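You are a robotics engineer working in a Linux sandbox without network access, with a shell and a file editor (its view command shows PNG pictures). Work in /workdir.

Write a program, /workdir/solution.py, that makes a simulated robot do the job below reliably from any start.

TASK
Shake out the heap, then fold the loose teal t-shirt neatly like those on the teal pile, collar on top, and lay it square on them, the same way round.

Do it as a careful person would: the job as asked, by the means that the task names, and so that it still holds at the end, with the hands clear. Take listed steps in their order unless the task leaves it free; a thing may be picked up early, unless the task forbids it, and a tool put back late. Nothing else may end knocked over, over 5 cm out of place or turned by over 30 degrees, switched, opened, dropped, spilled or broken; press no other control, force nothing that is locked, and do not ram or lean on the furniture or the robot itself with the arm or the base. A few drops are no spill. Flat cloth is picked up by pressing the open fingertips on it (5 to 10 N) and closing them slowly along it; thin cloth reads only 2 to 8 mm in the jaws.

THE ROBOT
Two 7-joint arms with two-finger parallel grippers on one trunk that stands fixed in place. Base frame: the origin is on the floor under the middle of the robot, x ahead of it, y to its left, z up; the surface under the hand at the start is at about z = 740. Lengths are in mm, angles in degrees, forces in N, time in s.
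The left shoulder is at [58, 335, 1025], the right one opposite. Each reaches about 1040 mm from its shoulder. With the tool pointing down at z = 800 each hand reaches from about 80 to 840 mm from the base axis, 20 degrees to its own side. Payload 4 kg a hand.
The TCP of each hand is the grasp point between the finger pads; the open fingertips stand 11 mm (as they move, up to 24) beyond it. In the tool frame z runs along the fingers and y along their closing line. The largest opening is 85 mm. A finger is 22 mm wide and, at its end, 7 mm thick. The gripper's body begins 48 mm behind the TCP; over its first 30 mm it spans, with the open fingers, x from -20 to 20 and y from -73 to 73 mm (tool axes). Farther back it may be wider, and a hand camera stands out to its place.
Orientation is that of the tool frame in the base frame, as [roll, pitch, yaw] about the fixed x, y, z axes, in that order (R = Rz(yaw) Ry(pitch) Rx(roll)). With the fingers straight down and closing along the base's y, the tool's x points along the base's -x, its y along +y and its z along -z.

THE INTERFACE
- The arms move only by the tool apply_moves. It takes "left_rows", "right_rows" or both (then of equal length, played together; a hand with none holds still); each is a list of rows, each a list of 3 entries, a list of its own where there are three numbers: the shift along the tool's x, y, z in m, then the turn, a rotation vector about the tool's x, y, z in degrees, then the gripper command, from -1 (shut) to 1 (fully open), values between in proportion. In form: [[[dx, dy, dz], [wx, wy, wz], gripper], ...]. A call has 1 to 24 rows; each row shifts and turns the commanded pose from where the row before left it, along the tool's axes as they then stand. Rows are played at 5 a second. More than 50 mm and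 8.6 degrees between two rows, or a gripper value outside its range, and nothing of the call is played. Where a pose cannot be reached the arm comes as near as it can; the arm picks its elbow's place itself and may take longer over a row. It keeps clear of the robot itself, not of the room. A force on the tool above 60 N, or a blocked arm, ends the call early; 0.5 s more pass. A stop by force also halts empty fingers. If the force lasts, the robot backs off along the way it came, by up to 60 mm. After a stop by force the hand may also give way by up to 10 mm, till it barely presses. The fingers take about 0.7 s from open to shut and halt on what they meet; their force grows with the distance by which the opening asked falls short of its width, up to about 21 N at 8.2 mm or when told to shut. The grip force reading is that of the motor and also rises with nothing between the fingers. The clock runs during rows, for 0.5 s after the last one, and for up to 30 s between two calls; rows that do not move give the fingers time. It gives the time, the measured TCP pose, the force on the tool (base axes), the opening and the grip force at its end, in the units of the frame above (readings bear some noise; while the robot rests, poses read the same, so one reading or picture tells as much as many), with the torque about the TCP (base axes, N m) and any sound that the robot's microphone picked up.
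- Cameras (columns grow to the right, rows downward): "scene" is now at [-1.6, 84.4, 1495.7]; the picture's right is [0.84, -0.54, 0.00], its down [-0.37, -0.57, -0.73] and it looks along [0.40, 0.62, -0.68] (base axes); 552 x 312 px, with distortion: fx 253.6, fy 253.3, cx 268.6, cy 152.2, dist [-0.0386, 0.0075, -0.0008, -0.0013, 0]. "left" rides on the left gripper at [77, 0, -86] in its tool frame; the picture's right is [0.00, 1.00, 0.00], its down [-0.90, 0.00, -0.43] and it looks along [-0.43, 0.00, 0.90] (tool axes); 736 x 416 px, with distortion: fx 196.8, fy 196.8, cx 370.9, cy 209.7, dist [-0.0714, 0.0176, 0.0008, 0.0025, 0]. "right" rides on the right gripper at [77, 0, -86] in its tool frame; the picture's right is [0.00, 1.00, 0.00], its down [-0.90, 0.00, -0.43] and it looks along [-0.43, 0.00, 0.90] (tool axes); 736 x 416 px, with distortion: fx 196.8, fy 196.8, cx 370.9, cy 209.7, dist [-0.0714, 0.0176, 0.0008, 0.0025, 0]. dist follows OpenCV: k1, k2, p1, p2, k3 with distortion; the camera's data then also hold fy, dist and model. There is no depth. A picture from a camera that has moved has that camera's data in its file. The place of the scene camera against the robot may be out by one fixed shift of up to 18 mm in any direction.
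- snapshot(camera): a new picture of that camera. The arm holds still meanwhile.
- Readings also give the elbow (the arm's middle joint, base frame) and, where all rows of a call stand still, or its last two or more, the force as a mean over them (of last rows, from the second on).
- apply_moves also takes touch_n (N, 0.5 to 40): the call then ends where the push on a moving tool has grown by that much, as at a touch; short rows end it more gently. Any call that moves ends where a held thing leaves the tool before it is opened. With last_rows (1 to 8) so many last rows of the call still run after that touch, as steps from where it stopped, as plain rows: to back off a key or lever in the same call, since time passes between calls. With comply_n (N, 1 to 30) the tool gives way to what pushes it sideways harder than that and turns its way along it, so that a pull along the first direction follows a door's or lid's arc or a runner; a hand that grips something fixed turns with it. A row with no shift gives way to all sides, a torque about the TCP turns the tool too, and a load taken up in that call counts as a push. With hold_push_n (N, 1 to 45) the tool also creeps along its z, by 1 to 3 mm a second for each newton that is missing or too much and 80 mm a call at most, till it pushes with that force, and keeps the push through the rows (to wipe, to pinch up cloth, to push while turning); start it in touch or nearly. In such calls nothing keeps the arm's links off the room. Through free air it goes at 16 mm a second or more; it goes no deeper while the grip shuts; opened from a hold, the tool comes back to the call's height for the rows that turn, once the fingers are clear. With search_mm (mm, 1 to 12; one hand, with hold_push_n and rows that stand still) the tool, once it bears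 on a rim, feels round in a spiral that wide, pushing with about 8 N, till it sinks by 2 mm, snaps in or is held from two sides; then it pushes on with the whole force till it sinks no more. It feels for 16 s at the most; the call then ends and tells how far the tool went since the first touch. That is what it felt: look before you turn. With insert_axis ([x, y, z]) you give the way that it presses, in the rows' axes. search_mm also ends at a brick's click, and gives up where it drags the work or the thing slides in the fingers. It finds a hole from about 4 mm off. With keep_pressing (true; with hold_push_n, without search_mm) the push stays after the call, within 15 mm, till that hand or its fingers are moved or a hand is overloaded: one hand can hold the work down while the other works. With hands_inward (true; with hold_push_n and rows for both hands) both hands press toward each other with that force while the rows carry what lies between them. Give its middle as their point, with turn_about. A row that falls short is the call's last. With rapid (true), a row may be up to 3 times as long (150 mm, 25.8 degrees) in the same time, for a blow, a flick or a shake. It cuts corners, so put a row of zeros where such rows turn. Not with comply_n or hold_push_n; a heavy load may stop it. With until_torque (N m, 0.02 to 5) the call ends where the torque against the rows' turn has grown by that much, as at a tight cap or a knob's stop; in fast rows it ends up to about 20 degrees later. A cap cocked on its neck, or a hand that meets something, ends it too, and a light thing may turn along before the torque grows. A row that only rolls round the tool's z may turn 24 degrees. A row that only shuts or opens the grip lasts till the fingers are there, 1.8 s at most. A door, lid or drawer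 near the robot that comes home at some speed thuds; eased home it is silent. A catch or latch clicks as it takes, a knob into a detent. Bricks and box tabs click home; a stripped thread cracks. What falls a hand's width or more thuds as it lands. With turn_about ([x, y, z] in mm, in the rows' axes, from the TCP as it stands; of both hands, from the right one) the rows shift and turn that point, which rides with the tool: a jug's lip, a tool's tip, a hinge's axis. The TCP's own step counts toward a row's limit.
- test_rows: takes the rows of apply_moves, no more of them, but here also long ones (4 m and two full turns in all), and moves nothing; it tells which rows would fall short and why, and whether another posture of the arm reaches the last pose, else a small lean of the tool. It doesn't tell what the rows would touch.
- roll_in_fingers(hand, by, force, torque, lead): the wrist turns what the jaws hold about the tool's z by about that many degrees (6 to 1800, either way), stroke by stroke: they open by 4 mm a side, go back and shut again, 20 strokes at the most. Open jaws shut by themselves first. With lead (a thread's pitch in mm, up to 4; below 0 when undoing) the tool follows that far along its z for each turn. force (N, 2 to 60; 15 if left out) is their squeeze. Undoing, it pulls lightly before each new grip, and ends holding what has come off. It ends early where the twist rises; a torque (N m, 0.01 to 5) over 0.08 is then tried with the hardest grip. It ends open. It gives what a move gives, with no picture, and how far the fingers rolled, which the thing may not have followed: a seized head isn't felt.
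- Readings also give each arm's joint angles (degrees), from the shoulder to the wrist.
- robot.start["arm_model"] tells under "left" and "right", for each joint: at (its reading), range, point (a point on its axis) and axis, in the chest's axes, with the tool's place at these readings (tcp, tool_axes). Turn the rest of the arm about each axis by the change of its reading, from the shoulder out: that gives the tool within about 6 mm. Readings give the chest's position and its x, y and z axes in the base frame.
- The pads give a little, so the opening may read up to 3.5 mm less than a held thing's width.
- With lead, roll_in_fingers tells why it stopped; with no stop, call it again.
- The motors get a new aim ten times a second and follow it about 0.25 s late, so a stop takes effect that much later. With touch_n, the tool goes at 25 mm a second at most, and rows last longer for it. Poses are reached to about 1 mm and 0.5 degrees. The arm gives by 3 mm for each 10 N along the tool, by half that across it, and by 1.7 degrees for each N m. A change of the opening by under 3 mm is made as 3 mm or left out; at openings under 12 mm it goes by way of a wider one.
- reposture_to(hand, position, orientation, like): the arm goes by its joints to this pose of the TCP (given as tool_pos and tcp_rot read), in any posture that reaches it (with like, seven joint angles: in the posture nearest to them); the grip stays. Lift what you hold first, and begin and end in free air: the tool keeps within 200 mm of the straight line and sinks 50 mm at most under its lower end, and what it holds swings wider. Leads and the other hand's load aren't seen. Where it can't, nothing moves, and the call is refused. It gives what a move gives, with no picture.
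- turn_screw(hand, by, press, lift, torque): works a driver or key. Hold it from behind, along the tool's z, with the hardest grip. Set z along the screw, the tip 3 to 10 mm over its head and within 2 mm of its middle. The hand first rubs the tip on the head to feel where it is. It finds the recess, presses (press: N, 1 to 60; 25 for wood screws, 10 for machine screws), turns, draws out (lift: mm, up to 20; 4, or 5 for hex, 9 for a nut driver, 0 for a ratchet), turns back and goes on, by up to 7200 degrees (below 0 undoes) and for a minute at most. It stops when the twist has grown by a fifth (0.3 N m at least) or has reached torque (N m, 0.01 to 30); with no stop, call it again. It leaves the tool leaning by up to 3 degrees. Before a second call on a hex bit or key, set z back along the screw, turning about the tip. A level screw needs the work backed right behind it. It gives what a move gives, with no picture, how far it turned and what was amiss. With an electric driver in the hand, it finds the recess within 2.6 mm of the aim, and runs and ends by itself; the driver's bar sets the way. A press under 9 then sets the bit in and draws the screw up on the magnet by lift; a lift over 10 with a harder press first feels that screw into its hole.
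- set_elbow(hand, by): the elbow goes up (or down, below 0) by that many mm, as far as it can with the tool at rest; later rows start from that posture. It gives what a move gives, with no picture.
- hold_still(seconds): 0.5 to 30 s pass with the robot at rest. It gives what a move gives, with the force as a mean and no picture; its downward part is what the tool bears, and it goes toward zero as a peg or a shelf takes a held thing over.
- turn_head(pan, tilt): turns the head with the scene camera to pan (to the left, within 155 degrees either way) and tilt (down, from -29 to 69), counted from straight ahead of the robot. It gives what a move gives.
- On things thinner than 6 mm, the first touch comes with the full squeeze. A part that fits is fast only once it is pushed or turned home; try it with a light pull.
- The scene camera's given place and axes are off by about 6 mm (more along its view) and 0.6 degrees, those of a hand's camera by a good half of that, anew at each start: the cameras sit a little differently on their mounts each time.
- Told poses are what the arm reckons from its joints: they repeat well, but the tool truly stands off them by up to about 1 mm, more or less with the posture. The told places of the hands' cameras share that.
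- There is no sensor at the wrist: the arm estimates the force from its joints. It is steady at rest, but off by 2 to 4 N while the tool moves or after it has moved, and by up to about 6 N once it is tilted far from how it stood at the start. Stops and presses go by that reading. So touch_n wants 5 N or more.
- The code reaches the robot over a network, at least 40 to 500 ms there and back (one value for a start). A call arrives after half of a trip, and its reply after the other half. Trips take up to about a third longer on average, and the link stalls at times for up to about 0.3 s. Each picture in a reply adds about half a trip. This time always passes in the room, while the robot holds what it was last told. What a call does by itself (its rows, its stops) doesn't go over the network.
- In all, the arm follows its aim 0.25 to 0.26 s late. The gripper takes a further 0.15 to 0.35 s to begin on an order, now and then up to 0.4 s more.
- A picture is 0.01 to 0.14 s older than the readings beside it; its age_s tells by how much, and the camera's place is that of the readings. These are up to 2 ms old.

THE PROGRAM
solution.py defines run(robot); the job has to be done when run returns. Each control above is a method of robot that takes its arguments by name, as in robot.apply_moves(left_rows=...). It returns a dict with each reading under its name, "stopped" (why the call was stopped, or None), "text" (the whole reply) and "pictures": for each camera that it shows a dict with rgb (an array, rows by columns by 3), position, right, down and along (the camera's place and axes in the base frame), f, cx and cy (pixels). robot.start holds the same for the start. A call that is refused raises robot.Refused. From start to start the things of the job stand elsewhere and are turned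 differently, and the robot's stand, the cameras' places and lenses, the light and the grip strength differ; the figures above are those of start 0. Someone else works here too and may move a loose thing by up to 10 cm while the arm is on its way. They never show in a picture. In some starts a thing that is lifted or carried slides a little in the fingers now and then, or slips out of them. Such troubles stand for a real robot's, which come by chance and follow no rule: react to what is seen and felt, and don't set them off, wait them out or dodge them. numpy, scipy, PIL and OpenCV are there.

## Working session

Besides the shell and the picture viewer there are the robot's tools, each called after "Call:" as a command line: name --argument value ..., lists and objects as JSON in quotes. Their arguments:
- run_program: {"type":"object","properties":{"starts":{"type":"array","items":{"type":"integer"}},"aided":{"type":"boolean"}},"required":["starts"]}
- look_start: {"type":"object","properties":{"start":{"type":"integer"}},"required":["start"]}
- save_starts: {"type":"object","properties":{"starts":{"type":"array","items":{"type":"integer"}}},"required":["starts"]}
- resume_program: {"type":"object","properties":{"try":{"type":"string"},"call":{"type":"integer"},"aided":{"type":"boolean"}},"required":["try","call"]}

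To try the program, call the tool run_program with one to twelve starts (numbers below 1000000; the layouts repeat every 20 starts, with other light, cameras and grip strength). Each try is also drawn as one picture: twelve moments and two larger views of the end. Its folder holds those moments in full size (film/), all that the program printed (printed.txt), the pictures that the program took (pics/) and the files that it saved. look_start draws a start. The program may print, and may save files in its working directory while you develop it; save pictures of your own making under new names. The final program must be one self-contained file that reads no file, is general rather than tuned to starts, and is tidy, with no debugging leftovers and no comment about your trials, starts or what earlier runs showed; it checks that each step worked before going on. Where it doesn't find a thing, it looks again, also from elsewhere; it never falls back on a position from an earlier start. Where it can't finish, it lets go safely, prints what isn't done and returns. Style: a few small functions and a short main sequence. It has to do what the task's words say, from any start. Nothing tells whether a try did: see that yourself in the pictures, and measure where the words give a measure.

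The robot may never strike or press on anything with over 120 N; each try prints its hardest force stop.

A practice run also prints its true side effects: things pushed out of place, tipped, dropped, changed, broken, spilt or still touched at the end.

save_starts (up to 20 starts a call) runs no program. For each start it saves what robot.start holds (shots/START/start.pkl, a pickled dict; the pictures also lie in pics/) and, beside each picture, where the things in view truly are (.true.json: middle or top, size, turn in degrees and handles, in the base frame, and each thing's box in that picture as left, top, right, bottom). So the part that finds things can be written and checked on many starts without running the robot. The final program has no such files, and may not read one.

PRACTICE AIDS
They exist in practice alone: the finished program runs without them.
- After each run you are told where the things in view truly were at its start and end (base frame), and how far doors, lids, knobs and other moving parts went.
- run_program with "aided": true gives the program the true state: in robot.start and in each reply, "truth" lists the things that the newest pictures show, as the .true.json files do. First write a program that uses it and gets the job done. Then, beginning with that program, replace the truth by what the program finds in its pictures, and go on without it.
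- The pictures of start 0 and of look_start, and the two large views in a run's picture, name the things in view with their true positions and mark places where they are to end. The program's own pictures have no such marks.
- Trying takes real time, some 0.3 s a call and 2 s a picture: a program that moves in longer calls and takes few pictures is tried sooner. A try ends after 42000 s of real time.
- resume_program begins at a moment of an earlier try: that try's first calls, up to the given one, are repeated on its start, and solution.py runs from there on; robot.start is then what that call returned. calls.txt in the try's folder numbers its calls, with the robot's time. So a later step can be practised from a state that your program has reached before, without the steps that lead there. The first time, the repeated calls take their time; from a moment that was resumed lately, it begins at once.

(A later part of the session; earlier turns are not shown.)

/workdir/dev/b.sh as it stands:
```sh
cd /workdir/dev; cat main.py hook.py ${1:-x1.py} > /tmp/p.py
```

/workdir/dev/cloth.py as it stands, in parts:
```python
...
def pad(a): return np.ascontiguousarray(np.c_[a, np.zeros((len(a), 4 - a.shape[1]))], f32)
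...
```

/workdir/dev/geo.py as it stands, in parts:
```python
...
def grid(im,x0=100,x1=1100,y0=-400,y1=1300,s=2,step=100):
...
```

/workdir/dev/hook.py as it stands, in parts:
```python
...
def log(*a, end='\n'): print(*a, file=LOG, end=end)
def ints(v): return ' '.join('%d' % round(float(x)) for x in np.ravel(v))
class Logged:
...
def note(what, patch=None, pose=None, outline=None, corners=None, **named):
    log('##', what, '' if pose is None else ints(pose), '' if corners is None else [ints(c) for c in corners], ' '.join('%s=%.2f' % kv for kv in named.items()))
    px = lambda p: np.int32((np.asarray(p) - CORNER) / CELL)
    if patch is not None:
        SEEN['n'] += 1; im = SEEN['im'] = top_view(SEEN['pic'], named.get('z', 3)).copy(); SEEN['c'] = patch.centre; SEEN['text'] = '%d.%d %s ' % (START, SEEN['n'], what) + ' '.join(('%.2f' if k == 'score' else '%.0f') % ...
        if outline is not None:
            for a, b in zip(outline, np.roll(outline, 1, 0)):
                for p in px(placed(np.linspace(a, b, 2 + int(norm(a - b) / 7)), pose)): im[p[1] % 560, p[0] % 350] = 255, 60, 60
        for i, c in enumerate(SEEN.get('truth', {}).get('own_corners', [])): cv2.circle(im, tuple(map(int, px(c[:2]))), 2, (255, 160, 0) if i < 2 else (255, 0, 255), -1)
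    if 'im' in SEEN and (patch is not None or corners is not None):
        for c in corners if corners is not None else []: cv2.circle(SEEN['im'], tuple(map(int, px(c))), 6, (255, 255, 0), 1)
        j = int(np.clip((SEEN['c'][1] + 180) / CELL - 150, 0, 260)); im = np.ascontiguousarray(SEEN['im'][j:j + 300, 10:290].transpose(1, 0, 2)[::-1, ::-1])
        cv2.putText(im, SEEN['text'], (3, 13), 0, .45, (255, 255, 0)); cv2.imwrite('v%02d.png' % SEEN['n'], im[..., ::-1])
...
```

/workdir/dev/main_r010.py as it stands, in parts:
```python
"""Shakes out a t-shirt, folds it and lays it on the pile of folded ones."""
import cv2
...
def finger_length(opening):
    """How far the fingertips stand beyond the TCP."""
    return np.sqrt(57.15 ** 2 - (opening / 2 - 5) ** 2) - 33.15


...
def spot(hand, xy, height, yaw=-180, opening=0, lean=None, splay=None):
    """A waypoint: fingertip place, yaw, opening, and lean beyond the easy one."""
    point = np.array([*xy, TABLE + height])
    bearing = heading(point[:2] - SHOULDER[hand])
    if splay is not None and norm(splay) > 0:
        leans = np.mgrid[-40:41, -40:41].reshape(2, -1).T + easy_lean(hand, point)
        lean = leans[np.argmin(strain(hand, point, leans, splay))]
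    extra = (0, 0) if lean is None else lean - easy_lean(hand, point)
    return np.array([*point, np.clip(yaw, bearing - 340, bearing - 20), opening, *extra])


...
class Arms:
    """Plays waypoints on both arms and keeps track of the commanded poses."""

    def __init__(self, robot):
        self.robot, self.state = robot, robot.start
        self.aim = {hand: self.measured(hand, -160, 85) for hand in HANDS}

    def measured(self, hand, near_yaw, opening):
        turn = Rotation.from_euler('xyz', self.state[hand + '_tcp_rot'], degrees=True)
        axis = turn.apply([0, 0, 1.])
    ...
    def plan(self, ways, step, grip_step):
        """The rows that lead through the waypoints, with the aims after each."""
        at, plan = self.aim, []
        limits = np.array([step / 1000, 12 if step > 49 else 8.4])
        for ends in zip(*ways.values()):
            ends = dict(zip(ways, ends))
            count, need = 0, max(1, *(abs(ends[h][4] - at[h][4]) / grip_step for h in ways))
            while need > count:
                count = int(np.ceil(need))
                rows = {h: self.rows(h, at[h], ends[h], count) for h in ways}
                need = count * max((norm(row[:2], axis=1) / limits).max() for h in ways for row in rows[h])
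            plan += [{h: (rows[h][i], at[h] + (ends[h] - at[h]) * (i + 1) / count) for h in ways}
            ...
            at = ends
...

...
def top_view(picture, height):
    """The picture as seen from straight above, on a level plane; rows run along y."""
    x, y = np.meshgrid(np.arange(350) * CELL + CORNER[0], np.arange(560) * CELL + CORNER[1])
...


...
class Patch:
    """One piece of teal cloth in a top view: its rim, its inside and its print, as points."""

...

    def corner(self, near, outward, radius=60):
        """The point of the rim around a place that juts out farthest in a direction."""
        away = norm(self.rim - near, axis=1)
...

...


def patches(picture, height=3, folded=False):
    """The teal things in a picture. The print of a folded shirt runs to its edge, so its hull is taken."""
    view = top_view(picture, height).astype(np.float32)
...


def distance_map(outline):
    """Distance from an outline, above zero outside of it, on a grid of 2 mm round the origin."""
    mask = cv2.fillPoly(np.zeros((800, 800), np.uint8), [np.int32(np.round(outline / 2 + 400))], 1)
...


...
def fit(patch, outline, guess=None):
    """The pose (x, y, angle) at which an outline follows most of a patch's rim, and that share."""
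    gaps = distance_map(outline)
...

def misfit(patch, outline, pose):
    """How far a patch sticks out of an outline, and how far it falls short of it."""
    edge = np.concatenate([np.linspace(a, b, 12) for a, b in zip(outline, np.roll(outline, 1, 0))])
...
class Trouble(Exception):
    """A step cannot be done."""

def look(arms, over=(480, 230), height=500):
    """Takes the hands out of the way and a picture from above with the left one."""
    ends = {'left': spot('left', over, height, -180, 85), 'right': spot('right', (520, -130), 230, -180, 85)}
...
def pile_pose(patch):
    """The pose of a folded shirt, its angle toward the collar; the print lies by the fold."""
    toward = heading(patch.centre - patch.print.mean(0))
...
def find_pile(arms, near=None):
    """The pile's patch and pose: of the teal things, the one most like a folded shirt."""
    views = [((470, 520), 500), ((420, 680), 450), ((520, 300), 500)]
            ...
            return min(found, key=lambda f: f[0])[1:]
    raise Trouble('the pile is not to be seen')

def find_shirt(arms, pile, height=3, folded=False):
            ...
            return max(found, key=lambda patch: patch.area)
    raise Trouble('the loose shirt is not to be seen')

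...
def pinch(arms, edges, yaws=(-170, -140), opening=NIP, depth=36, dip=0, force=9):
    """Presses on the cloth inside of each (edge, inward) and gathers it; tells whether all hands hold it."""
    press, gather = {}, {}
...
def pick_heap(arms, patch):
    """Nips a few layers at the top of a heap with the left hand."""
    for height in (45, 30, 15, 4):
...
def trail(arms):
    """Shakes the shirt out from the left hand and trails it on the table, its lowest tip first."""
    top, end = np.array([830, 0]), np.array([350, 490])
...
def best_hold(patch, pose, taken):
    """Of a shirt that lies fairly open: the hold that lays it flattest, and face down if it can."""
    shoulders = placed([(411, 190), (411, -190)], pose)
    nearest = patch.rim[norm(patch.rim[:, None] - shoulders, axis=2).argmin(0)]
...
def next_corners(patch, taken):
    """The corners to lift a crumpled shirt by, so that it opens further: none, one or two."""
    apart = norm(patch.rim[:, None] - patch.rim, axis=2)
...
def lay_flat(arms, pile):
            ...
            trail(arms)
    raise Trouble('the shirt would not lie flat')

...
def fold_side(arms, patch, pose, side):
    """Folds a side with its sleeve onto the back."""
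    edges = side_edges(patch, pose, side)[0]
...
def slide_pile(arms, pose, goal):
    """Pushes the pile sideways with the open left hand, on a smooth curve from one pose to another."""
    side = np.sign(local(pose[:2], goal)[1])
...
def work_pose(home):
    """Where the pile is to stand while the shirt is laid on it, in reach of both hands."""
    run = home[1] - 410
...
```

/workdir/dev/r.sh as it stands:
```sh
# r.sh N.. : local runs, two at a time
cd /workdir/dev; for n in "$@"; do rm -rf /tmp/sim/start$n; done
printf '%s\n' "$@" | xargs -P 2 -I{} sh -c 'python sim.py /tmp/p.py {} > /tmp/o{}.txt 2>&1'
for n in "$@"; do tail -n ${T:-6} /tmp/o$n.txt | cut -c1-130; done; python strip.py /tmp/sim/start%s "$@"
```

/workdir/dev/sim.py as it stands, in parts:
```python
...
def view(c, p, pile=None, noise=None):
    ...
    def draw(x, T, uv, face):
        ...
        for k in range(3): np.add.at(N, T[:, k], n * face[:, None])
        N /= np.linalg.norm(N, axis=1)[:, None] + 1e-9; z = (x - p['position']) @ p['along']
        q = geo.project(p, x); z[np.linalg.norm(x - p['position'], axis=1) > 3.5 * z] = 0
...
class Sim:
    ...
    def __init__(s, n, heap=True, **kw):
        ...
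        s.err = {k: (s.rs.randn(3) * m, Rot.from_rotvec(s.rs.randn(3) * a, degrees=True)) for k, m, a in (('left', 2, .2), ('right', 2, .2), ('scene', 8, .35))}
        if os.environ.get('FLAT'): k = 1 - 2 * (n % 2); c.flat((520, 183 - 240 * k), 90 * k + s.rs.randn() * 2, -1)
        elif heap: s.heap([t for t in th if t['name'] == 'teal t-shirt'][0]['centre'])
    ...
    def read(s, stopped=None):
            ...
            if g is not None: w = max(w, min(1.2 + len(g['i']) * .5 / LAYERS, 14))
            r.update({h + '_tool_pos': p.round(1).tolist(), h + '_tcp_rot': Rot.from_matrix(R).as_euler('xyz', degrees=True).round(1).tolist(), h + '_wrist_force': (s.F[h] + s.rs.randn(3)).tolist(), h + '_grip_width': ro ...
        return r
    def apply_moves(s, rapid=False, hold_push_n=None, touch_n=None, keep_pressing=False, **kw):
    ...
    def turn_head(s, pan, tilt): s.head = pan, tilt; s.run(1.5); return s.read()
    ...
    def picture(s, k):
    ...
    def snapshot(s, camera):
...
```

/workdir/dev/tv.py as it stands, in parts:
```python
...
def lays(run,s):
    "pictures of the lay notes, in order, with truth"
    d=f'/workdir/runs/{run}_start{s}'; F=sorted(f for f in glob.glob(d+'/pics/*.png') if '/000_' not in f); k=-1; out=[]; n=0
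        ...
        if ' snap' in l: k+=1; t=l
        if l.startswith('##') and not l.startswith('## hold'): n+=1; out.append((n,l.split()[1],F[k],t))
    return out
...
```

View /tmp/a.jpg

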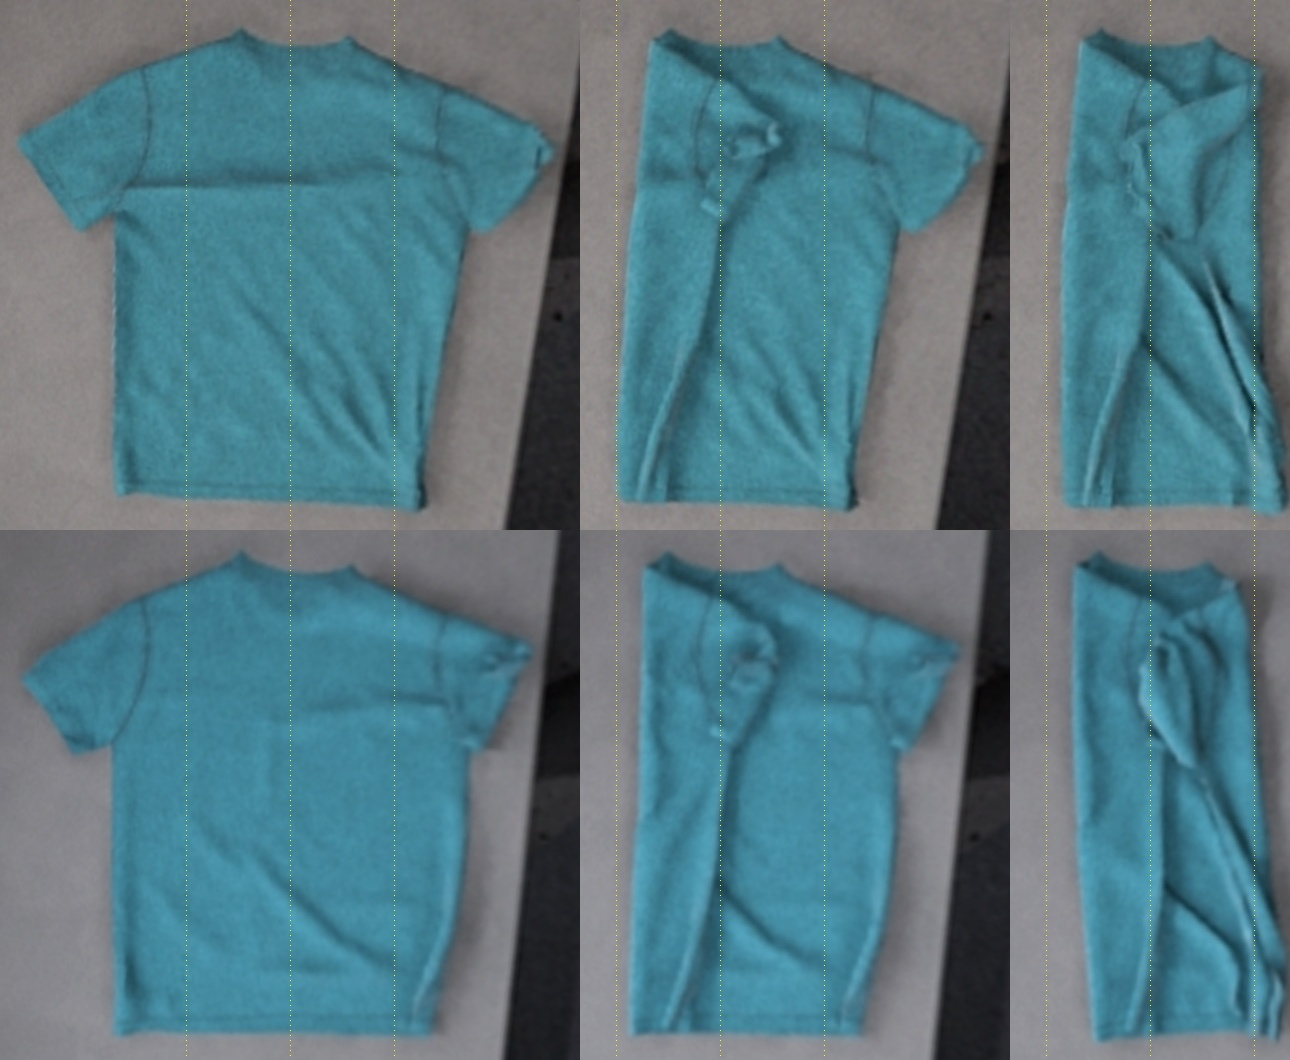

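```bash
cd /workdir/dev
cat > main.py <<'E'
"""Shakes out a t-shirt, folds it and lays it on the pile of folded ones."""
import cv2
import numpy as np
from numpy.linalg import norm
from scipy.interpolate import CubicHermiteSpline
from scipy.spatial.transform import Rotation

HANDS = ('left', 'right')
SHOULDER = {'left': np.array([58., 335., 1025.]), 'right': np.array([58., -335., 1025.])}
UPPER_ARM, FOREARM, HAND = 421, 314, 325       # HAND: from the wrist to the fingertips
ROOM = np.array([82] * 9 + [75, 65, 55, 50])   # wanted round the points of an arm's skeleton
DOWN = Rotation.from_euler('xyz', [180, 0, 180], degrees=True)
TABLE = 740.5
MIDDLE = 192                                   # y of the work spot, which both hands reach
CELL, CORNER = 2.5, np.array([200., -180.])    # grid of the top views


def mirrored(half):
    return np.array(half + [(x, -y) for x, y in half[::-1]], float)


# Outlines of the shirt: x runs from the hem to the collar, y across.
SHIRT = mirrored([(0, 174), (288, 174), (280, 215), (358, 268), (432, 145), (472, 55), (460, 25)])
BODY = mirrored([(0, 125), (30, 156), (288, 160), (348, 235), (428, 135), (468, 55), (458, 25)])
STRIP = mirrored([(0, 86), (350, 104), (450, 104), (472, 55), (460, 25)])
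PACKET = mirrored([(-120, 60), (-114, 93), (-20, 104), (90, 103), (104, 85), (113, 55)])
LENGTH, WIDTH, PILE_HEIGHT = 236, 208, 41
NIP, GRASP, RELEASE, LIFT = 30, (72, 52, 7, 14), (50, 0, 48), 0


class Trouble(Exception):
    """A step cannot be done."""


def unit(vector):
    return vector / np.maximum(norm(vector, axis=-1, keepdims=True), 1e-9)


def heading(vector):
    return np.degrees(np.arctan2(vector[1], vector[0]))


def turned(points, angle):
    c, s = np.cos(np.radians(angle)), np.sin(np.radians(angle))
    return np.asarray(points, float) @ np.array([[c, s], [-s, c]])


def placed(points, pose):
    return turned(points, pose[2]) + pose[:2]


def local(points, pose):
    return turned(points - pose[:2], -pose[2])


# ---------------------------------------------------------------- arms

def finger_length(opening):
    """How far the fingertips stand beyond the TCP."""
    return np.sqrt(57.15 ** 2 - (opening / 2 - 5) ** 2) - 33.15


def pointing(leans):
    """The way the fingers point. A lean is a level vector, as long as the tilt in degrees."""
    tilt = np.radians(norm(leans, axis=1, keepdims=True))
    return np.hstack([np.radians(leans) * np.sinc(tilt / np.pi), -np.cos(tilt)])


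def level(angles):
    return np.stack([np.cos(np.radians(angles)), np.sin(np.radians(angles))], axis=-1)


def strain(hand, tip, leans):
    """How awkward it is for an arm to reach a point with each of some leans."""
    wrists = tip - HAND * pointing(leans) - SHOULDER[hand]
    cramped = 340 + max(wrists[:, 2].max(), 0) / 4 - norm(wrists[:, :2], axis=1)
    return (np.radians(norm(leans, axis=1)) ** 2 + (np.maximum(norm(wrists, axis=1) - 665, 0) / 45) ** 2
            + (np.maximum(cramped, 0) / 130) ** 2)


def easy_lean(hand, tip):
    leans = np.arange(-35, 66, .25)[:, None] * unit(tip[:2] - SHOULDER[hand][:2])
    return leans[np.argmin(strain(hand, tip[:3], leans))]


def skeleton(hand, tip, yaws, leans):
    """Points along an arm with its elbow up, and its camera, for each yaw and lean."""
    wrist, palm = tip - HAND * pointing(leans), tip - 110 * pointing(leans)
    out, far = unit(wrist - SHOULDER[hand]), norm(wrist - SHOULDER[hand], axis=1, keepdims=True)
    along = np.minimum((far ** 2 + UPPER_ARM ** 2 - FOREARM ** 2) / (2 * far), UPPER_ARM)
    elbow = SHOULDER[hand] + along * out + np.sqrt(UPPER_ARM ** 2 - along ** 2) * unit((0, 0, 1) - out * out[:, 2:])
    camera = palm - np.pad(77 * level(yaws), ((0, 0), (0, 1)))
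    return np.stack([*np.linspace(SHOULDER[hand], elbow, 5), *np.linspace(elbow, wrist, 5)[1:],
                     *np.linspace(wrist, palm, 4)[1:], camera], axis=1)


def postures(choices):
    """Of each hand's (tip, yaws, leans, costs) the yaw and lean that keep the arms apart, and the cost."""
    bones = {hand: skeleton(hand, *choice[:3]) for hand, choice in choices.items()}
    costs = {hand: strain(hand, tip, leans) + cost for hand, (tip, _, leans, cost) in choices.items()}
    picks, crowding = {hand: np.argmin(cost) for hand, cost in costs.items()}, 0
    for softness in (160, 70, 40) if len(choices) == 2 else ():
        for hand, other in (HANDS, HANDS[::-1]):
            gaps = norm(bones[hand][:, :, None] - bones[other][picks[other]], axis=3) - ROOM - ROOM[:, None]
            crowded = (np.minimum(gaps.min((1, 2)), 0) / softness) ** 2
            picks[hand] = np.argmin(costs[hand] + crowded)
            crowding = crowded[picks[hand]]
        if crowding == 0:
            break
    return ({hand: (choices[hand][1][i], choices[hand][2][i]) for hand, i in picks.items()},
            crowding + sum(costs[hand][i] for hand, i in picks.items()))


def spot(hand, xy, height, yaw=-180, opening=0, lean=None):
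    """A waypoint: fingertip place, yaw, opening, and lean beyond the easy one."""
    tip = np.array([*xy, TABLE + height])
    bearing = heading(tip - SHOULDER[hand])
    extra = (0, 0) if lean is None else lean - easy_lean(hand, tip)
    return np.array([*tip, np.clip(yaw, bearing - 340, bearing - 20), opening, *extra])


def shifted(way, xy=(0, 0), up=0, opening=None):
    way = way + [*xy, up, 0, 0, 0, 0]
    way[4] = way[4] if opening is None else opening
    return way


def tool_pose(hand, way):
    lean = easy_lean(hand, way) + way[5:]
    turn = (Rotation.from_rotvec([lean[1], -lean[0], 0], degrees=True)
            * Rotation.from_euler('z', way[3], degrees=True) * DOWN)
    return way[:3] - turn.apply([0, 0, finger_length(way[4])]), turn


class Arms:
    """Plays waypoints on both arms and keeps track of the commanded poses."""

    def __init__(self, robot):
        self.robot, self.state = robot, robot.start
        self.aim = {hand: self.measured(hand, -160, 85) for hand in HANDS}

    def measured(self, hand, near_yaw, opening):
        turn = Rotation.from_euler('xyz', self.state[hand + '_tcp_rot'], degrees=True)
        axis = turn.apply([0, 0, 1.])
        lean = unit(axis[:2]) * np.degrees(np.arccos(np.clip(-axis[2], -1, 1)))
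        upright = Rotation.from_rotvec([-lean[1], lean[0], 0], degrees=True) * turn * DOWN.inv()
        yaw = (upright.as_rotvec(degrees=True)[2] - near_yaw + 180) % 360 - 180 + near_yaw
        tip = self.state[hand + '_tool_pos'] + axis * finger_length(opening)
        return np.array([*tip, yaw, opening, *(lean - easy_lean(hand, tip))])

    def holding(self, hands=HANDS):
        return all(self.state[hand + '_grip_width'] > 0.8 for hand in hands)

    def push(self, hand):
        return self.state[hand + '_wrist_force'][2]

    def tips(self):
        """Where the left and the right fingertips are: x, y and height."""
        return np.array([self.aim[hand][:3] - (0, 0, TABLE) for hand in HANDS])

    def rows(self, hand, start, end, count):
        ways = np.linspace(start, end, count + 1)
        poses = [tool_pose(hand, way) for way in ways]
        return [[(turn.inv().apply(there - here) / 1000).round(6).tolist(),
                 (turn.inv() * next_turn).as_rotvec(degrees=True).round(4).tolist(),
                 float(np.clip(way[4] / 42.5 - 1, -1, 1))]
                for (here, turn), (there, next_turn), way in zip(poses, poses[1:], ways[1:])]

    def plan(self, ways, step, grip_step):
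        """The rows that lead through the waypoints, with the aims after each."""
        at, plan = self.aim, []
        limits = np.array([step / 1000, 12 if step > 49 else 8.4])
        for ends in zip(*ways.values()):
            ends = dict(zip(ways, ends))
            count, need = 0, max(1, *(abs(ends[h][4] - at[h][4]) / grip_step for h in ways))
            while need > count:
                count = int(np.ceil(need))
                rows = {h: self.rows(h, at[h], ends[h], count) for h in ways}
                need = count * max((norm(row[:2], axis=1) / limits).max() for h in ways for row in rows[h])
            plan += [{h: (rows[h][i], at[h] + (ends[h] - at[h]) * (i + 1) / count) for h in ways}
                     for i in range(count)]
            at = ends
        return plan

    def move(self, ways, step=80, grip_step=85, **options):
        """Moves hands together through their waypoints; tells whether nothing stopped them."""
        if step > 49:
            options['rapid'] = True
        plan = self.plan(ways, step, grip_step)
        while plan:
            part, plan = plan[:24], plan[24:]
            self.state = self.robot.apply_moves(**{h + '_rows': [p[h][0] for p in part] for h in ways}, **options)
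            for hand in ways:
                aim = part[-1][hand][1]
                now = self.measured(hand, aim[3], aim[4])
                resting = aim[2] < TABLE + 25 and norm(now[:4] - aim[:4]) < 9
                self.aim[hand] = aim if resting and not self.state['stopped'] else now
            if self.state['stopped']:
                return False
        return True

    def reach(self, ways, **options):
        """As move, but tries once more after a stop; tells whether the hands got there."""
        if not self.move(ways, **options):
            self.move({hand: way[-1:] for hand, way in ways.items()}, **options)
        return all(norm(self.aim[hand][:3] - way[-1][:3]) < 12 for hand, way in ways.items())


# ---------------------------------------------------------------- seeing

def top_view(picture, height):
    """The picture as seen from straight above, on a level plane; rows run along y."""
    x, y = np.meshgrid(np.arange(350) * CELL + CORNER[0], np.arange(560) * CELL + CORNER[1])
    rays = np.dstack([x, y, np.full(x.shape, TABLE + height)]) - picture['position']
    depth = np.maximum(rays @ picture['along'], 1)
    u, v = rays @ picture['right'] / depth, rays @ picture['down'] / depth
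    k1, k2, p1, p2, k3 = picture['dist']
    r2 = u * u + v * v
    gain = 1 + r2 * (k1 + r2 * (k2 + r2 * k3))
    cols = (u * gain + 2 * p1 * u * v + p2 * (r2 + 2 * u * u)) * picture['f'] + picture['cx']
    rows = (v * gain + 2 * p2 * u * v + p1 * (r2 + 2 * v * v)) * picture['fy'] + picture['cy']
    return cv2.remap(picture['rgb'], np.float32(cols), np.float32(rows), cv2.INTER_LINEAR)


def disc(radius):
    size = 2 * round(radius / CELL) + 1
    return cv2.getStructuringElement(cv2.MORPH_ELLIPSE, (size, size))


def outlines(mask):
    return cv2.findContours(mask, cv2.RETR_EXTERNAL, cv2.CHAIN_APPROX_NONE)[0]


class Patch:
    """One piece of teal cloth in a top view: its rim, its inside and its print, as points."""

    def __init__(self, contour, printed):
        mask = cv2.drawContours(np.zeros(printed.shape, np.uint8), [contour], 0, 1, -1)
        self.rim = max(outlines(mask), key=len)[:, 0] * CELL + CORNER
        self.inside = np.argwhere(mask)[:, ::-1] * CELL + CORNER
        self.print = np.argwhere(cv2.erode(mask, disc(8)) & printed)[:, ::-1] * CELL + CORNER
        self.centre = self.inside.mean(0)
        self.area = len(self.inside) * CELL ** 2
        self.face_up = len(self.print) * CELL ** 2 > 700

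    def corner(self, near, outward):
        """The point of the rim around a place that juts out farthest in a direction."""
        away = norm(self.rim - near, axis=1)
        jut = self.rim @ unit(outward) - 0.25 * away
        return self.rim[np.argmax(np.where(away < max(60, away.min() + 15), jut, -np.inf))]

    def inward(self, point):
        return unit(self.inside[norm(self.inside - point, axis=1) < 45].mean(0) - point)

    def sides(self, pose, x):
        """The least and the greatest y of the rim around an x, in the frame of a pose."""
        rim = local(self.rim, pose)
        away = np.abs(rim[:, 0] - x)
        return np.percentile(rim[away < away.min() + 15, 1], [15, 85])


def patches(picture, height=3, folded=False):
    """The teal things in a picture. The print of a folded shirt runs to its edge, so its hull is taken."""
    view = top_view(picture, height).astype(np.float32)
    grey = np.median(view[view.min(2) > 30], axis=0)
    red, green, blue = cv2.split(cv2.GaussianBlur(view * (grey.mean() / grey), (0, 0), 0.8))
    cyan = (green + blue) / 2
    teal = cv2.morphologyEx(np.uint8(cyan - red > 0.26 * cyan + 4), cv2.MORPH_OPEN, disc(3))
    printed = (teal == 0) & (red > 1.7 * np.median(red[teal > 0]))
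    found = [c for c in outlines(cv2.morphologyEx(teal, cv2.MORPH_CLOSE, disc(8))) if cv2.contourArea(c) * CELL ** 2 > 9000]
    return [Patch(cv2.convexHull(c) if folded else c, printed) for c in found]


def distance_map(outline):
    """Distance from an outline, above zero outside of it, on a grid of 2 mm round the origin."""
    mask = cv2.fillPoly(np.zeros((800, 800), np.uint8), [np.int32(np.round(outline / 2 + 400))], 1)
    return 2 * (cv2.distanceTransform(1 - mask, cv2.DIST_L2, 5) - cv2.distanceTransform(mask, cv2.DIST_L2, 5))


def read_map(grid, points):
    index = np.clip(np.int32(points / 2 + 400.5), 0, 799)
    return grid[index[..., 1], index[..., 0]]


def fit(patch, outline, guess=None):
    """The pose (x, y, angle) at which an outline follows most of a patch's rim, and that share."""
    gaps = distance_map(outline)
    middle = np.argwhere(gaps < 0)[:, ::-1].mean(0) * 2 - 800
    rim = patch.rim[::max(1, len(patch.rim) // 150)]
    centre, angle = (patch.centre, 0) if guess is None else (placed(middle, guess), guess[2])
    for step, turns in ((16, np.arange(0, 360, 5) if guess is None else np.arange(-15, 16, 5)),
                        (5, np.arange(-6, 7, 1.5)), (1.5, np.arange(-2, 2.1, .5))):
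        reward = np.exp(-(gaps / (9 + step)) ** 2) - np.clip(gaps / 60 - .15, 0, .6)
        shifts = np.mgrid[-5:6, -5:6].reshape(2, -1).T * step
        scores = np.array([read_map(reward, turned(rim - centre - shifts[:, None], -angle - turn) + middle).mean(1)
                           for turn in turns])
        i, j = np.unravel_index(np.argmax(scores), scores.shape)
        centre, angle = centre + shifts[j], angle + turns[i]
    return np.array([*(centre - turned(middle, angle)), (angle + 180) % 360 - 180]), scores.max()


def misfit(patch, outline, pose):
    """How far a patch sticks out of an outline, and how far it falls short of it."""
    edge = np.concatenate([np.linspace(a, b, 12) for a, b in zip(outline, np.roll(outline, 1, 0))])
    return (read_map(distance_map(outline), local(patch.rim, pose)).max(),
            read_map(distance_map(local(patch.rim, pose)), edge).max())


def look(arms, over=(480, 230), height=500):
    """Takes the hands out of the way and a picture from above with the left one."""
    ends = {'left': spot('left', over, height, -180, 85), 'right': spot('right', (520, -130), 230, -180, 85)}
    arms.reach({hand: [end] for hand, end in ends.items()})
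    return arms.robot.snapshot(camera='left')['pictures']['left']


def pile_pose(patch):
    """The pose of a folded shirt, its angle toward the collar; the print lies by the fold."""
    toward = heading(patch.centre - patch.print.mean(0))
    return fit(patch, PACKET, np.array([*patch.centre, toward]))[0]


def find_pile(arms, near=None):
    """The pile's patch and pose: of the teal things, the one most like a folded shirt."""
    views = [((470, 520), 500), ((420, 680), 450), ((520, 300), 500)]
    for over, height in views if near is None else [(near[:2] - (25, 0), 330)] + views:
        found = [(p, pile_pose(p)) for p in patches(look(arms, over, height), PILE_HEIGHT - 8, True) if p.face_up]
        found = [(sum(misfit(p, PACKET, pose)), p, pose) for p, pose in found
                 if near is None or norm(pose[:2] - near[:2]) < 150]
        if found and min(f[0] for f in found) < 70:
            return min(found, key=lambda f: f[0])[1:]
    raise Trouble('the pile is not to be seen')


def find_shirt(arms, pile, height=3, folded=False):
    for over in ((480, 230), (420, 150), (560, 400)):
        found = [p for p in patches(look(arms, over), height, folded) if norm(p.centre - pile[:2]) > 140]
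        if found:
            return max(found, key=lambda patch: patch.area)
    raise Trouble('the loose shirt is not to be seen')


# ---------------------------------------------------------------- handling cloth

def square_on(edges, yaws):
    """Postures near given yaws in which level fingertips close across each (edge, inward), and their cost."""
    choices = {}
    for hand, (edge, inward), liked in zip(HANDS, edges, yaws):
        yaw, tilt = np.mgrid[-330:-29:5, -44:45:4].reshape(2, -1)
        yaw = yaw + heading(edge - SHOULDER[hand][:2])
        askew = np.sin(np.radians(yaw + 90 - heading(inward)))
        choices[hand] = (np.array([*(edge + 20 * inward), TABLE]), yaw, tilt[:, None] * level(yaw),
                         2.5 * askew ** 2 + ((yaw - liked) / 260) ** 2)
    return postures(choices)


def pinch(arms, edges, yaws, opening=42, depth=36, dip=0, force=9):
    """Presses on the cloth inside of each (edge, inward) and gathers it; tells whether all hands hold it."""
    press, gather = {}, {}
    for (hand, (yaw, lean)), (edge, inward) in zip(square_on(edges, yaws)[0].items(), edges):
        closing = turned([0, 1], yaw)
        closing *= closing @ inward
        gather[hand] = closing * opening / 2
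        height = 3 + 11 * np.sin(np.radians(norm(lean))) + opening / 2 * np.sin(np.radians(dip))
        press[hand] = spot(hand, edge + inward * depth - gather[hand], height, yaw, opening, lean + dip * closing)
    if not arms.reach({h: [shifted(p, up=90), shifted(p, up=30), shifted(p, up=30)] for h, p in press.items()}):
        return False
    idle = {hand: arms.push(hand) for hand in press}
    arms.move({h: [shifted(p, up=8), p, p] for h, p in press.items()}, step=25)
    for hand in press:
        press[hand] = shifted(press[hand], up=np.clip((arms.push(hand) - idle[hand] - force) / 3, -3.5, 12))
    shut = {h: shifted(p, gather[h], opening=0) for h, p in press.items()}
    arms.reach({h: [shifted(press[h], opening=opening * .82), shut[h], shut[h]] for h in press},
               step=25, grip_step=opening / 4.9)
    arms.reach({h: [shifted(shut[h], up=25)] for h in press}, step=26)
    if not arms.holding(press):
        let_go(arms, press)
        return False
    return True


def let_go(arms, hands=HANDS, away=(0, 0)):
    """Opens the fingers, strokes the pinched edge away from the rest of the cloth and lifts them."""
    sweep, rise, opening = RELEASE
    note('release', corners=[*arms.tips()[:, :2], np.multiply(away, 100)], sweep=sweep, rise=rise, opening=opening,
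         h=arms.tips()[0, 2], nip=NIP)
    ends = {h: shifted(arms.aim[h], np.multiply(away, sweep), rise, opening) for h in hands}
    arms.reach({h: [shifted(arms.aim[h], opening=20), end, end, shifted(end, up=40), shifted(end, up=88)]
                for h, end in ends.items()}, step=49 if sweep < 20 else 30)


def carry(arms, path, **options):
    """Leads both hands through steps of (left tip, right tip); they turn with the line between them."""
    ways, start = {hand: [] for hand in HANDS}, heading(np.subtract(*arms.tips()))
    for tips in path:
        turn, choices = (heading(tips[0] - tips[1]) - start + 180) % 360 - 180, {}
        for hand, tip in zip(HANDS, tips + (0, 0, TABLE)):
            leans = np.mgrid[-30:31:3, -30:31:3].reshape(2, -1).T + easy_lean(hand, tip)
            choices[hand] = (tip, np.full(len(leans), arms.aim[hand][3] + turn), leans, 0)
        for (hand, (yaw, lean)), tip in zip(postures(choices)[0].items(), tips):
            ways[hand].append(spot(hand, tip[:2], tip[2], yaw, 0, lean))
    return arms.reach(ways, **options) and arms.holding()


def bar(x, y, angle, height, span, rise=0):
    """The two tips at the ends of a line that runs along y at angle 0; the left one is higher by rise."""
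    half = np.array([*turned((0, np.sqrt(span ** 2 - rise ** 2)), angle), rise]) / 2
    return np.array([x, y, height]) + [half, -half]


def skew(left, right):
    return (heading(left - right) + 90) % 360 - 180


def laid_out(points, pose, height):
    """Tips at a height over points in the frame of a pose."""
    return np.c_[placed(points, pose), np.broadcast_to(height, len(points))]


# ---------------------------------------------------------------- shaking out

def pick_heap(arms, centre, heights=(45, 30, 15, 4)):
    """Nips a few layers at the top of a heap with the left hand."""
    for height in heights:
        way = spot('left', centre, height, -180, 45)
        shut = shifted(way, opening=0)
        arms.reach({'left': [shifted(way, up=90)]})
        arms.reach({'left': [way, shut, shut, shut, shifted(shut, up=90)]}, step=45, grip_step=23)
        if arms.holding(['left']):
            return True
    return False


def trail(arms):
    """Shakes the shirt out from the left hand and trails it on the table, its lowest tip first."""
    top, end = np.array([850, 440]), np.array([360, -20])
    arms.reach({'left': [spot('left', (arms.aim['left'][:2] + top) / 2, 420), spot('left', top - (60, 0), 560)]})
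    arms.reach({'left': [spot('left', top - (60, y), 560) for y in (120, 0, 120, 0)]}, step=125)
    arms.reach({'left': [spot('left', top, 500), spot('left', end + (top - end) * .25, 60), spot('left', end, 12 + LIFT)]},
               step=65)
    let_go(arms, ['left'], unit(end - top))


def spread_yaws(edges):
    return skew(edges[0][0], edges[1][0]) / 2 - np.array([175, 140])


def awkward(edges):
    """How hard it is to take two edges, the first with the left hand, and to spread the shirt by them."""
    return 60 * square_on(edges, spread_yaws(edges))[1] + 4 * max(abs(skew(edges[0][0], edges[1][0])) - 100, 0)


def spread(arms, edges, length=0, rise=0, slant=0, depth=36):
    """Lifts the shirt by two edges, drawn at least a length apart, shakes it and draws it onto the table."""
    if not pinch(arms, edges, spread_yaws(edges), depth=depth):
        return
    left, right = arms.tips()[:, :2]
    span = norm(left - right) + max(length - norm(edges[0][0] - edges[1][0]), 0)
    low = np.array([*(left + right) / 2, skew(left, right), 30, norm(left - right), 0])
    high = np.array([720, MIDDLE, 0, 510, span, rise])
    carry(arms, [bar(*(low + (high - low) * (f, f, f, f ** .7, f, f))) for f in (.2, .45, .7, 1)])
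    carry(arms, [bar(*(high + (x, 0, 0, x / 3, 0, 0))) for x in (-110, 0, -110, 0)], step=125)
    carry(arms, [bar(x, MIDDLE, slant, height, span, rise * height / 470)
                 for x, height in ((880, 470), (880, 460), (465, 50), (360, 9 + LIFT))], step=60)
    let_go(arms, HANDS, (-1, 0))


# Places to pinch on the shirt's side y > 0: where they lie, the way they jut, a step along the edge, inward.
MARKS = {'sleeve': [(358, 268), (0, 1), (0, 0), (0, -1)],
         'shoulder': [(400, 198), (5, 3), (0, 0), (-1, 0)],
         'side': [(0, 174), (-1, 1), (14, 0), (0, -1)],
         'hem': [(0, 174), (-1, 1), (0, -14), (1, 0)]}


def find_marks(patch, pose, marks, shrink=1):
    """The (edge, inward) at each (name, side) of the shirt, and how far they lie out of place."""
    edges, off = [], 0
    for name, side in marks:
        due, outward, aside, inward = turned(np.multiply(MARKS[name], (1, side)) * [(shrink, 1), *[(1, 1)] * 3], pose[2])
        corner = patch.corner(due + pose[:2], outward)
        edges.append((corner + aside, inward))
        off += max(norm(corner - due - pose[:2]) - 15, 0)
    return edges, off


def best_hold(patch, pose, shrink, taken):
    """Of a shirt that lies fairly open: the hold that brings it nearest to face down, collar to the left."""
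    holds = []
    for side in (1, -1):
        face = side * (-1 if patch.face_up else 1)
        for name, marks, detour, how in (
                ('side %d' % face, [('sleeve', side), ('side', side)], 50 * (face < 0), (358, 40, 9)),
                ('top', [('shoulder', side), ('shoulder', -side)], TOP + 30 * (face > 0), (400, 0, 0)),
                ('hem', [('hem', side), ('hem', -side)], HEM + 30 * (face > 0), (325, 0, 0))):
            edges, off = find_marks(patch, pose, marks, shrink)
            holds.append((off + detour + awkward(edges) + 45 * taken[-3:].count(name), name, edges, how))
    return min(holds, key=lambda hold: hold[0])[1:]


def next_corners(patch, taken):
    """The corners to lift a crumpled shirt by, so that it opens further: none, one or two."""
    apart = norm(patch.rim[:, None] - patch.rim, axis=2)
    ends = patch.rim[list(np.unravel_index(np.argmax(apart), apart.shape))]
    depth = np.abs((patch.rim - ends[0]) @ turned(unit(ends[1] - ends[0]), 90))
    if apart.max() < 380 and taken[-1:] != ['heap']:
        return 'heap', []
    if depth.max() > 180 and apart.max() > 470 and taken[-2:] != ['corner'] * 2:
        far = patch.rim[np.argmax(depth)]
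        return 'corner', [far, min(ends, key=lambda end: abs(norm(end - far) - 370))]
    if taken[-1:] == ['tip'] and apart.max() > 480:
        return 'ends', list(ends)
    return 'tip', [max(ends, key=sum)]


def open_up(arms, patch, taken):
    """Lifts, shakes and lays the shirt once, by the hold that opens it most; gives the hold's name."""
    pose, score, shrink = max(((*fit(patch, SHIRT * (k, 1)), k) for k in (1, .9, .8)), key=lambda found: found[1])
    if patch.area > 125000 or (score > .45 and patch.area > 100000):
        name, edges, how = best_hold(patch, pose, shrink, taken)
        note('hold %s' % name, corners=[edge[0] for edge in edges], score=score, shrink=shrink, cost=awkward(edges))
        spread(arms, edges, *how, NIP)
        return name
    name, corners = next_corners(patch, taken)
    edges = [(corner, patch.inward(corner)) for corner in corners]
    note('hold %s' % name, corners=corners, score=score)
    if len(edges) == 2:
        spread(arms, min(edges, edges[::-1], key=awkward), 372)
    elif pinch(arms, edges, [-170]) if edges else pick_heap(arms, patch.centre):
        trail(arms)
    return name


def pull_hem(arms, patch, pose):
    """Draws the hem of a shirt that lies collar to the left straight and taut."""
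    edges = find_marks(patch, pose, [('hem', -1), ('hem', 1)])[0]
    note('hold pull', corners=[edge[0] for edge in edges])
    if pinch(arms, edges, (-180, -180), depth=NIP):
        neck = local(patch.rim, pose)[:, 0].max()
        goal = np.array([(neck - 490 + NIP, -160), (neck - 490 + NIP, 160)])
        carry(arms, [laid_out(goal + (x, 0), pose, height) for x, height in ((45, 70), (12, 40), (0, 9 + LIFT))], step=35)
        let_go(arms, HANDS, turned((-1, 0), pose[2]))


def lay_flat(arms, pile):
    """Works the shirt until it lies flat and face down, collar to the left; gives its patch and pose."""
    taken = []
    for attempt in range(LAYS):
        patch = find_shirt(arms, pile)
        pose, score = fit(patch, SHIRT)
        out, short = misfit(patch, SHIRT, pose)[0], misfit(patch, BODY, pose)[1]
        yoke = misfit(patch, BODY[BODY[:, 0] > 300], pose)[1]
        note('lay', patch, pose, SHIRT, score=score, out=out, short=short, yoke=yoke, area=patch.area, up=patch.face_up)
        allowed = 12 + 2 * sum(name[:4] in ('side', 'pull') for name in taken)
        ready = not patch.face_up and abs(pose[2] - 90) < 20 and max(out - 4, yoke) < allowed
        if ready and short < allowed:
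            return patch, pose
        if ready and short < 65 and taken[-1:] != ['pull']:
            pull_hem(arms, patch, pose)
            taken.append('pull')
        else:
            taken.append(open_up(arms, patch, taken))
    raise Trouble('the shirt would not lie flat')


# ---------------------------------------------------------------- folding

def swing(arms, goals, rise):
    """Carries what the hands hold over in an arc, sets it down and lets go; tells whether it got there."""
    starts = arms.tips()
    path = []
    for angle in np.linspace(0, np.pi, 9)[1:]:
        tips = starts + (goals - starts) * (1 - np.cos(angle)) / 2
        arc = rise * norm(goals - starts, axis=1) / 2 * np.sin(angle) ** (1.5 if angle > 1.6 else 1)
        path.append(np.c_[tips[:, :2], np.maximum(arc, goals[:, 2] + 12 * (angle < 3))])
    done = carry(arms, path, step=45)
    let_go(arms, HANDS, unit((goals - starts).sum(0)[:2]))
    return done


def fold_side(arms, patch, pose, side):
    """Folds a side with its sleeve onto the back."""
    edges = find_marks(patch, pose, [('sleeve', side), ('side', side)])[0]
    if not pinch(arms, edges, (-120, -120), depth=NIP):
        return False
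    held = local(arms.tips()[:, :2], pose)
    goals = np.c_[held[:, 0], side * (NIP + np.array([-32, 20]))]
    return swing(arms, laid_out(goals, pose, np.array([16 + 6 * (side > 0), 12]) + LIFT), .8)


def end_edges(patch, pose, way, places):
    """The (edge, inward) at some y on the hem end (way -1) or the collar end (1) of a folded shirt."""
    rim = local(patch.rim, pose)
    ends = [rim[np.argmax(way * rim[:, 0] - 10 * np.maximum(np.abs(rim[:, 1] - y) - 5, 0)), 0] for y in places]
    return [(placed((np.mean(ends), y), pose), turned((-way, 0), pose[2])) for y in places]


def fold_half(arms, patch, pose):
    """Draws the strip by its hem into reach of both hands and folds the hem up to the collar.

    Gives the pose of the folded shirt, or None."""
    places = patch.sides(pose, 35) + (15, -15)
    if not pinch(arms, end_edges(patch, pose, -1, places), (-180, -180), 48, NIP + 4, 4, 11):
        return None
    held = local(arms.tips()[:, :2], pose)
    drag = (placed((472, 0), pose)[1] - 175) / np.sin(np.radians(pose[2]))
    pose = np.array([*placed((-drag, 0), pose), pose[2]])
    carry(arms, [laid_out(held, pose, 25)], step=30)
    goals = np.c_[[454 - NIP] * 2, places - places.mean()]
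    swing(arms, laid_out(goals, pose, 22 + LIFT), .9)
    return np.array([*placed((352, 0), pose), pose[2]])


def slide_pile(arms, pose, goal):
    """Pushes the pile sideways with the open left hand, on a smooth curve from one pose to another."""
    side = np.sign(local(pose[:2], goal)[1])
    span = norm(goal[:2] - pose[:2])
    ends = [turned((0, -side * span), end[2]) for end in (pose, goal)]
    curve = CubicHermiteSpline([0, 1], [pose[:2], goal[:2]], ends)

    def behind(part, gap=0):
        ahead = unit(curve(part, 1))
        angle = (heading(ahead) + side * 90 + 180) % 360 - 180
        point = curve(part) - ahead * (WIDTH / 2 + 11 + gap)
        leans = np.arange(0 if side > 0 else 6, 45)[:, None] * turned((0, 1), angle)
        lean = leans[np.argmin(strain('left', np.array([*point, TABLE]), leans))]
        return spot('left', point, 6 + 11 * np.sin(np.radians(norm(lean))), angle - 90, 85, lean)

    first, last = behind(0, 35), behind(1, 35)
    arms.reach({'left': [shifted(first, up=140), shifted(first, up=70)]})
    arms.reach({'left': [first, behind(0, 10)]}, step=30)
    arms.reach({'left': [behind(part) for part in np.linspace(0, 1, int(span / 22) + 2)]}, step=30)
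    arms.reach({'left': [last, shifted(last, up=140)]}, step=49)


def work_pose(home):
    """Where the pile is to stand while the shirt is laid on it, in reach of both hands."""
    run = home[1] - 350
    straight = home[0] + run * np.tan(np.radians(home[2]))
    wanted = np.degrees(np.arctan2(np.clip(straight, 450, 500) - home[0], run))
    bearing = home[2] + np.clip(wanted - home[2], -run / 22, run / 22)
    return np.array([home[0] + run * np.tan(np.radians(bearing)), 350, 2 * bearing - home[2]])


def put_on_pile(arms, patch, pose, pile, across):
    """Lifts the folded shirt by its open end and lays it on the pile, fold first and turned over."""
    if not pinch(arms, end_edges(patch, pose, 1, (-across, across)), (-180, -180), *GRASP):
        return False
    peek('left', 'right')
    held, fold = local(arms.tips()[:, :2], pose), local(patch.rim, pose)[:, 0].min()
    hang, span = held[:, 0].mean() - fold, norm(held[0] - held[1])
    carry(arms, [laid_out(held - (hang * (1 - np.cos(a)), 0), pose, 25 + hang * np.sin(a))
                 for a in np.radians([20, 45, 70, 90])], step=45)
    top = PILE_HEIGHT + hang + 30
    here = np.array([*placed((fold, 0), pose), pose[2] - 180, top, span])
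    there = np.array([*placed((-LENGTH / 2 - 25, 0), pile), pile[2], top, span])
    carry(arms, [bar(*step) for step in np.linspace(here, there, 5)], step=45)
    peek('scene')
    done = carry(arms, [bar(*placed((-LENGTH / 2 + x, 0), pile), pile[2], PILE_HEIGHT + height, span) for x, height in
                        ((-15, hang - 5), (hang * .5, hang * .62), (hang - 25, 45), (hang - 4, 18 + LIFT))], step=35)
    peek('scene')
    let_go(arms, HANDS, turned((1, 0), pile[2]))
    return done


TOP, HEM, LAYS = 90, 90, 16


def peek(*cameras):
    pass


def note(*things, **named):
    pass
E
cat > x1.py <<'E'


STYLES = [((14, 0, 48), 0), ((52, 0, 48), 0), ((52, 14, 48), 0), ((14, 0, 48), 14), ((55, 0, 20), 0), ((52, 0, 48), 10)]
def vary(style=None, nip=None):
    global RELEASE, LIFT, NIP
    RELEASE, LIFT = STYLES[RS.randint(6) if style is None else style % 6]; NIP = nip or [26, 36][RS.randint(2)]
def run(robot):
    global GRASP, TOP, HEM, RS, find_shirt
    RS = np.random.RandomState(START); GRASP = [(72, 54, 7, 14), (64, 44, 7, 14)][START // 6 % 2]; TOP, HEM = [(80, 120), (120, 80)][START % 2]
    arms = Arms(Logged(robot)); SEEN['robot'] = arms.robot; arms.robot.turn_head(pan=18, tilt=48); plain = find_shirt
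    def find_shirt(*a): vary(); return plain(*a)
    try: job(arms)
    except Trouble as e: log('TROUBLE', e)
    except Exception:
        import traceback; log(traceback.format_exc())
def show(name, patch, outline, pose, z, refit=True):
    pose, score = fit(patch, outline, pose) if refit else (pose, 0); out, short = misfit(patch, outline, pose); q = local(patch.rim, pose)
    note(name, patch, pose, outline, score=score, out=out, short=short, z=z, x0=q[:, 0].min(), x1=q[:, 0].max(), y0=q[:, 1].min(), y1=q[:, 1].max())
    log('   sides', [ints(patch.sides(pose, x)) for x in ((35, 130, 240, 330, 420) if outline is not PACKET else (-90, 0, 70))]); return pose
def job(arms):
    p, home = find_pile(arms); note('pile', p, home, PACKET, z=33)
    patch, pose = lay_flat(arms, home); log('FLAT', SEEN['n'])
    for side in (-1, 1):
        for k in range(3):
            vary(START + (side > 0) * 3, [26, 36][START // 6 % 2]); done = fold_side(arms, patch, pose, side)
            patch = find_shirt(arms, home, 5)
            if done: break
        show('side', patch, SHIRT, pose, 5, False)
    pose = show('strip', patch, STRIP, pose, 5); across = np.clip(np.ptp(patch.sides(pose, 35)) / 2 - 13, 58, 76)
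    for k in range(2):
        vary(START + 1, [36, 26][START // 6 % 2]); guess = fold_half(arms, patch, pose)
        if guess is not None: break
        patch = find_shirt(arms, home, 5)
    patch = max(patches(look(arms, guess[:2] - (45, 0), 330), 12, True), key=lambda p: -norm(p.centre - guess[:2])); pose = show('packet', patch, PACKET, guess, 12)
    p, home = find_pile(arms, home); show('home', p, PACKET, home, 33, False)
    goal = work_pose(home); log('goal', ints(goal)); slide_pile(arms, home, goal)
    p, pile = find_pile(arms, goal); show('work', p, PACKET, pile, 33, False)
    for k in range(2):
        vary(START + 2)
        if put_on_pile(arms, patch, pose, pile, across): break
        patch = find_shirt(arms, pile, 12, True)
    for name, at in (('laid', pile), ('back', home)):
        if name == 'back': slide_pile(arms, pile, home)
        p = min(patches(look(arms, at[:2] - (25, 0), 330), 52, True), key=lambda p: norm(p.centre - at[:2])); show(name, p, PACKET, at, 52, False)
E
sed -i "s/if l.startswith('##') and not l.startswith('## hold')/if l.startswith('##') and not l.startswith(('## hold','## release'))/" tv.py
sed -i "s/if 'im' in SEEN and (patch is not None or corners is not None):/if 'im' in SEEN and what != 'release' and (patch is not None or corners is not None):/" hook.py
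sed -i "s/k = 1 - 2 \* (n % 2); c.flat((520, 183 - 240 \* k)/k = int(os.environ['FLAT']); c.flat((555, 215 - 240 * k - 60 * (k < 0))/" sim.py
sh b.sh; time LAYERS=1 sh r.sh 0 1 2 3; grep -h -A8 Trace /tmp/sim/start[0-3]/log.txt | head -20
```

```text
  !! arms t 175 call 83 -5 1 1 [375.  38. 922.] [707.  25. 880.]
  !! trunk t 191 call 90 right [ 107.  -16. 1302.]
  !! arms t 197 call 93 7 2 1 [402.  32. 971.] [660. -17. 894.]
  !! trunk t 214 call 100 right [ 104.  -58. 1343.]
  !! trunk t 320 call 151 right [  96.  -66. 1351.]
== start 0 sim 329 awake 201 real 72
  !! arms t 129 call 63 -4 1 1 [354.  35. 913.] [719.  44. 877.]
  !! trunk t 146 call 70 right [ 102.  -60. 1345.]
  !! trunk t 173 call 83 right [  90.  -83. 1364.]
  !! trunk t 238 call 113 right [  86.  -46. 1334.]
  !! trunk t 260 call 123 right [ 104.  -58. 1343.]
== start 1 sim 342 awake 215 real 82
  !! singularleft t 2 call 1 [ -30.   -0.    1.   96.    0.   84. -138.]
  !! arms t 218 call 112 15 2 4 [579.   8. 913.] [451. -23. 876.]
  !! arms t 232 call 119 3 2 4 [587. 110. 935.] [479.  77. 910.]
== start 2 sim 285 awake 148 real 64
  !! arms t 110 call 53 9 1 1 [762. 200. 858.] [479.  63. 856.]
  !! trunk t 147 call 70 right [ 114.  -21. 1306.]
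  !! trunk t 261 call 123 right [  88.  -43. 1332.]
  !! trunk t 282 call 133 right [  91.  -36. 1324.]
== start 3 sim 343 awake 220 real 83
real	2m46.561s
user	5m0.338s
sys	0m1.161s
```

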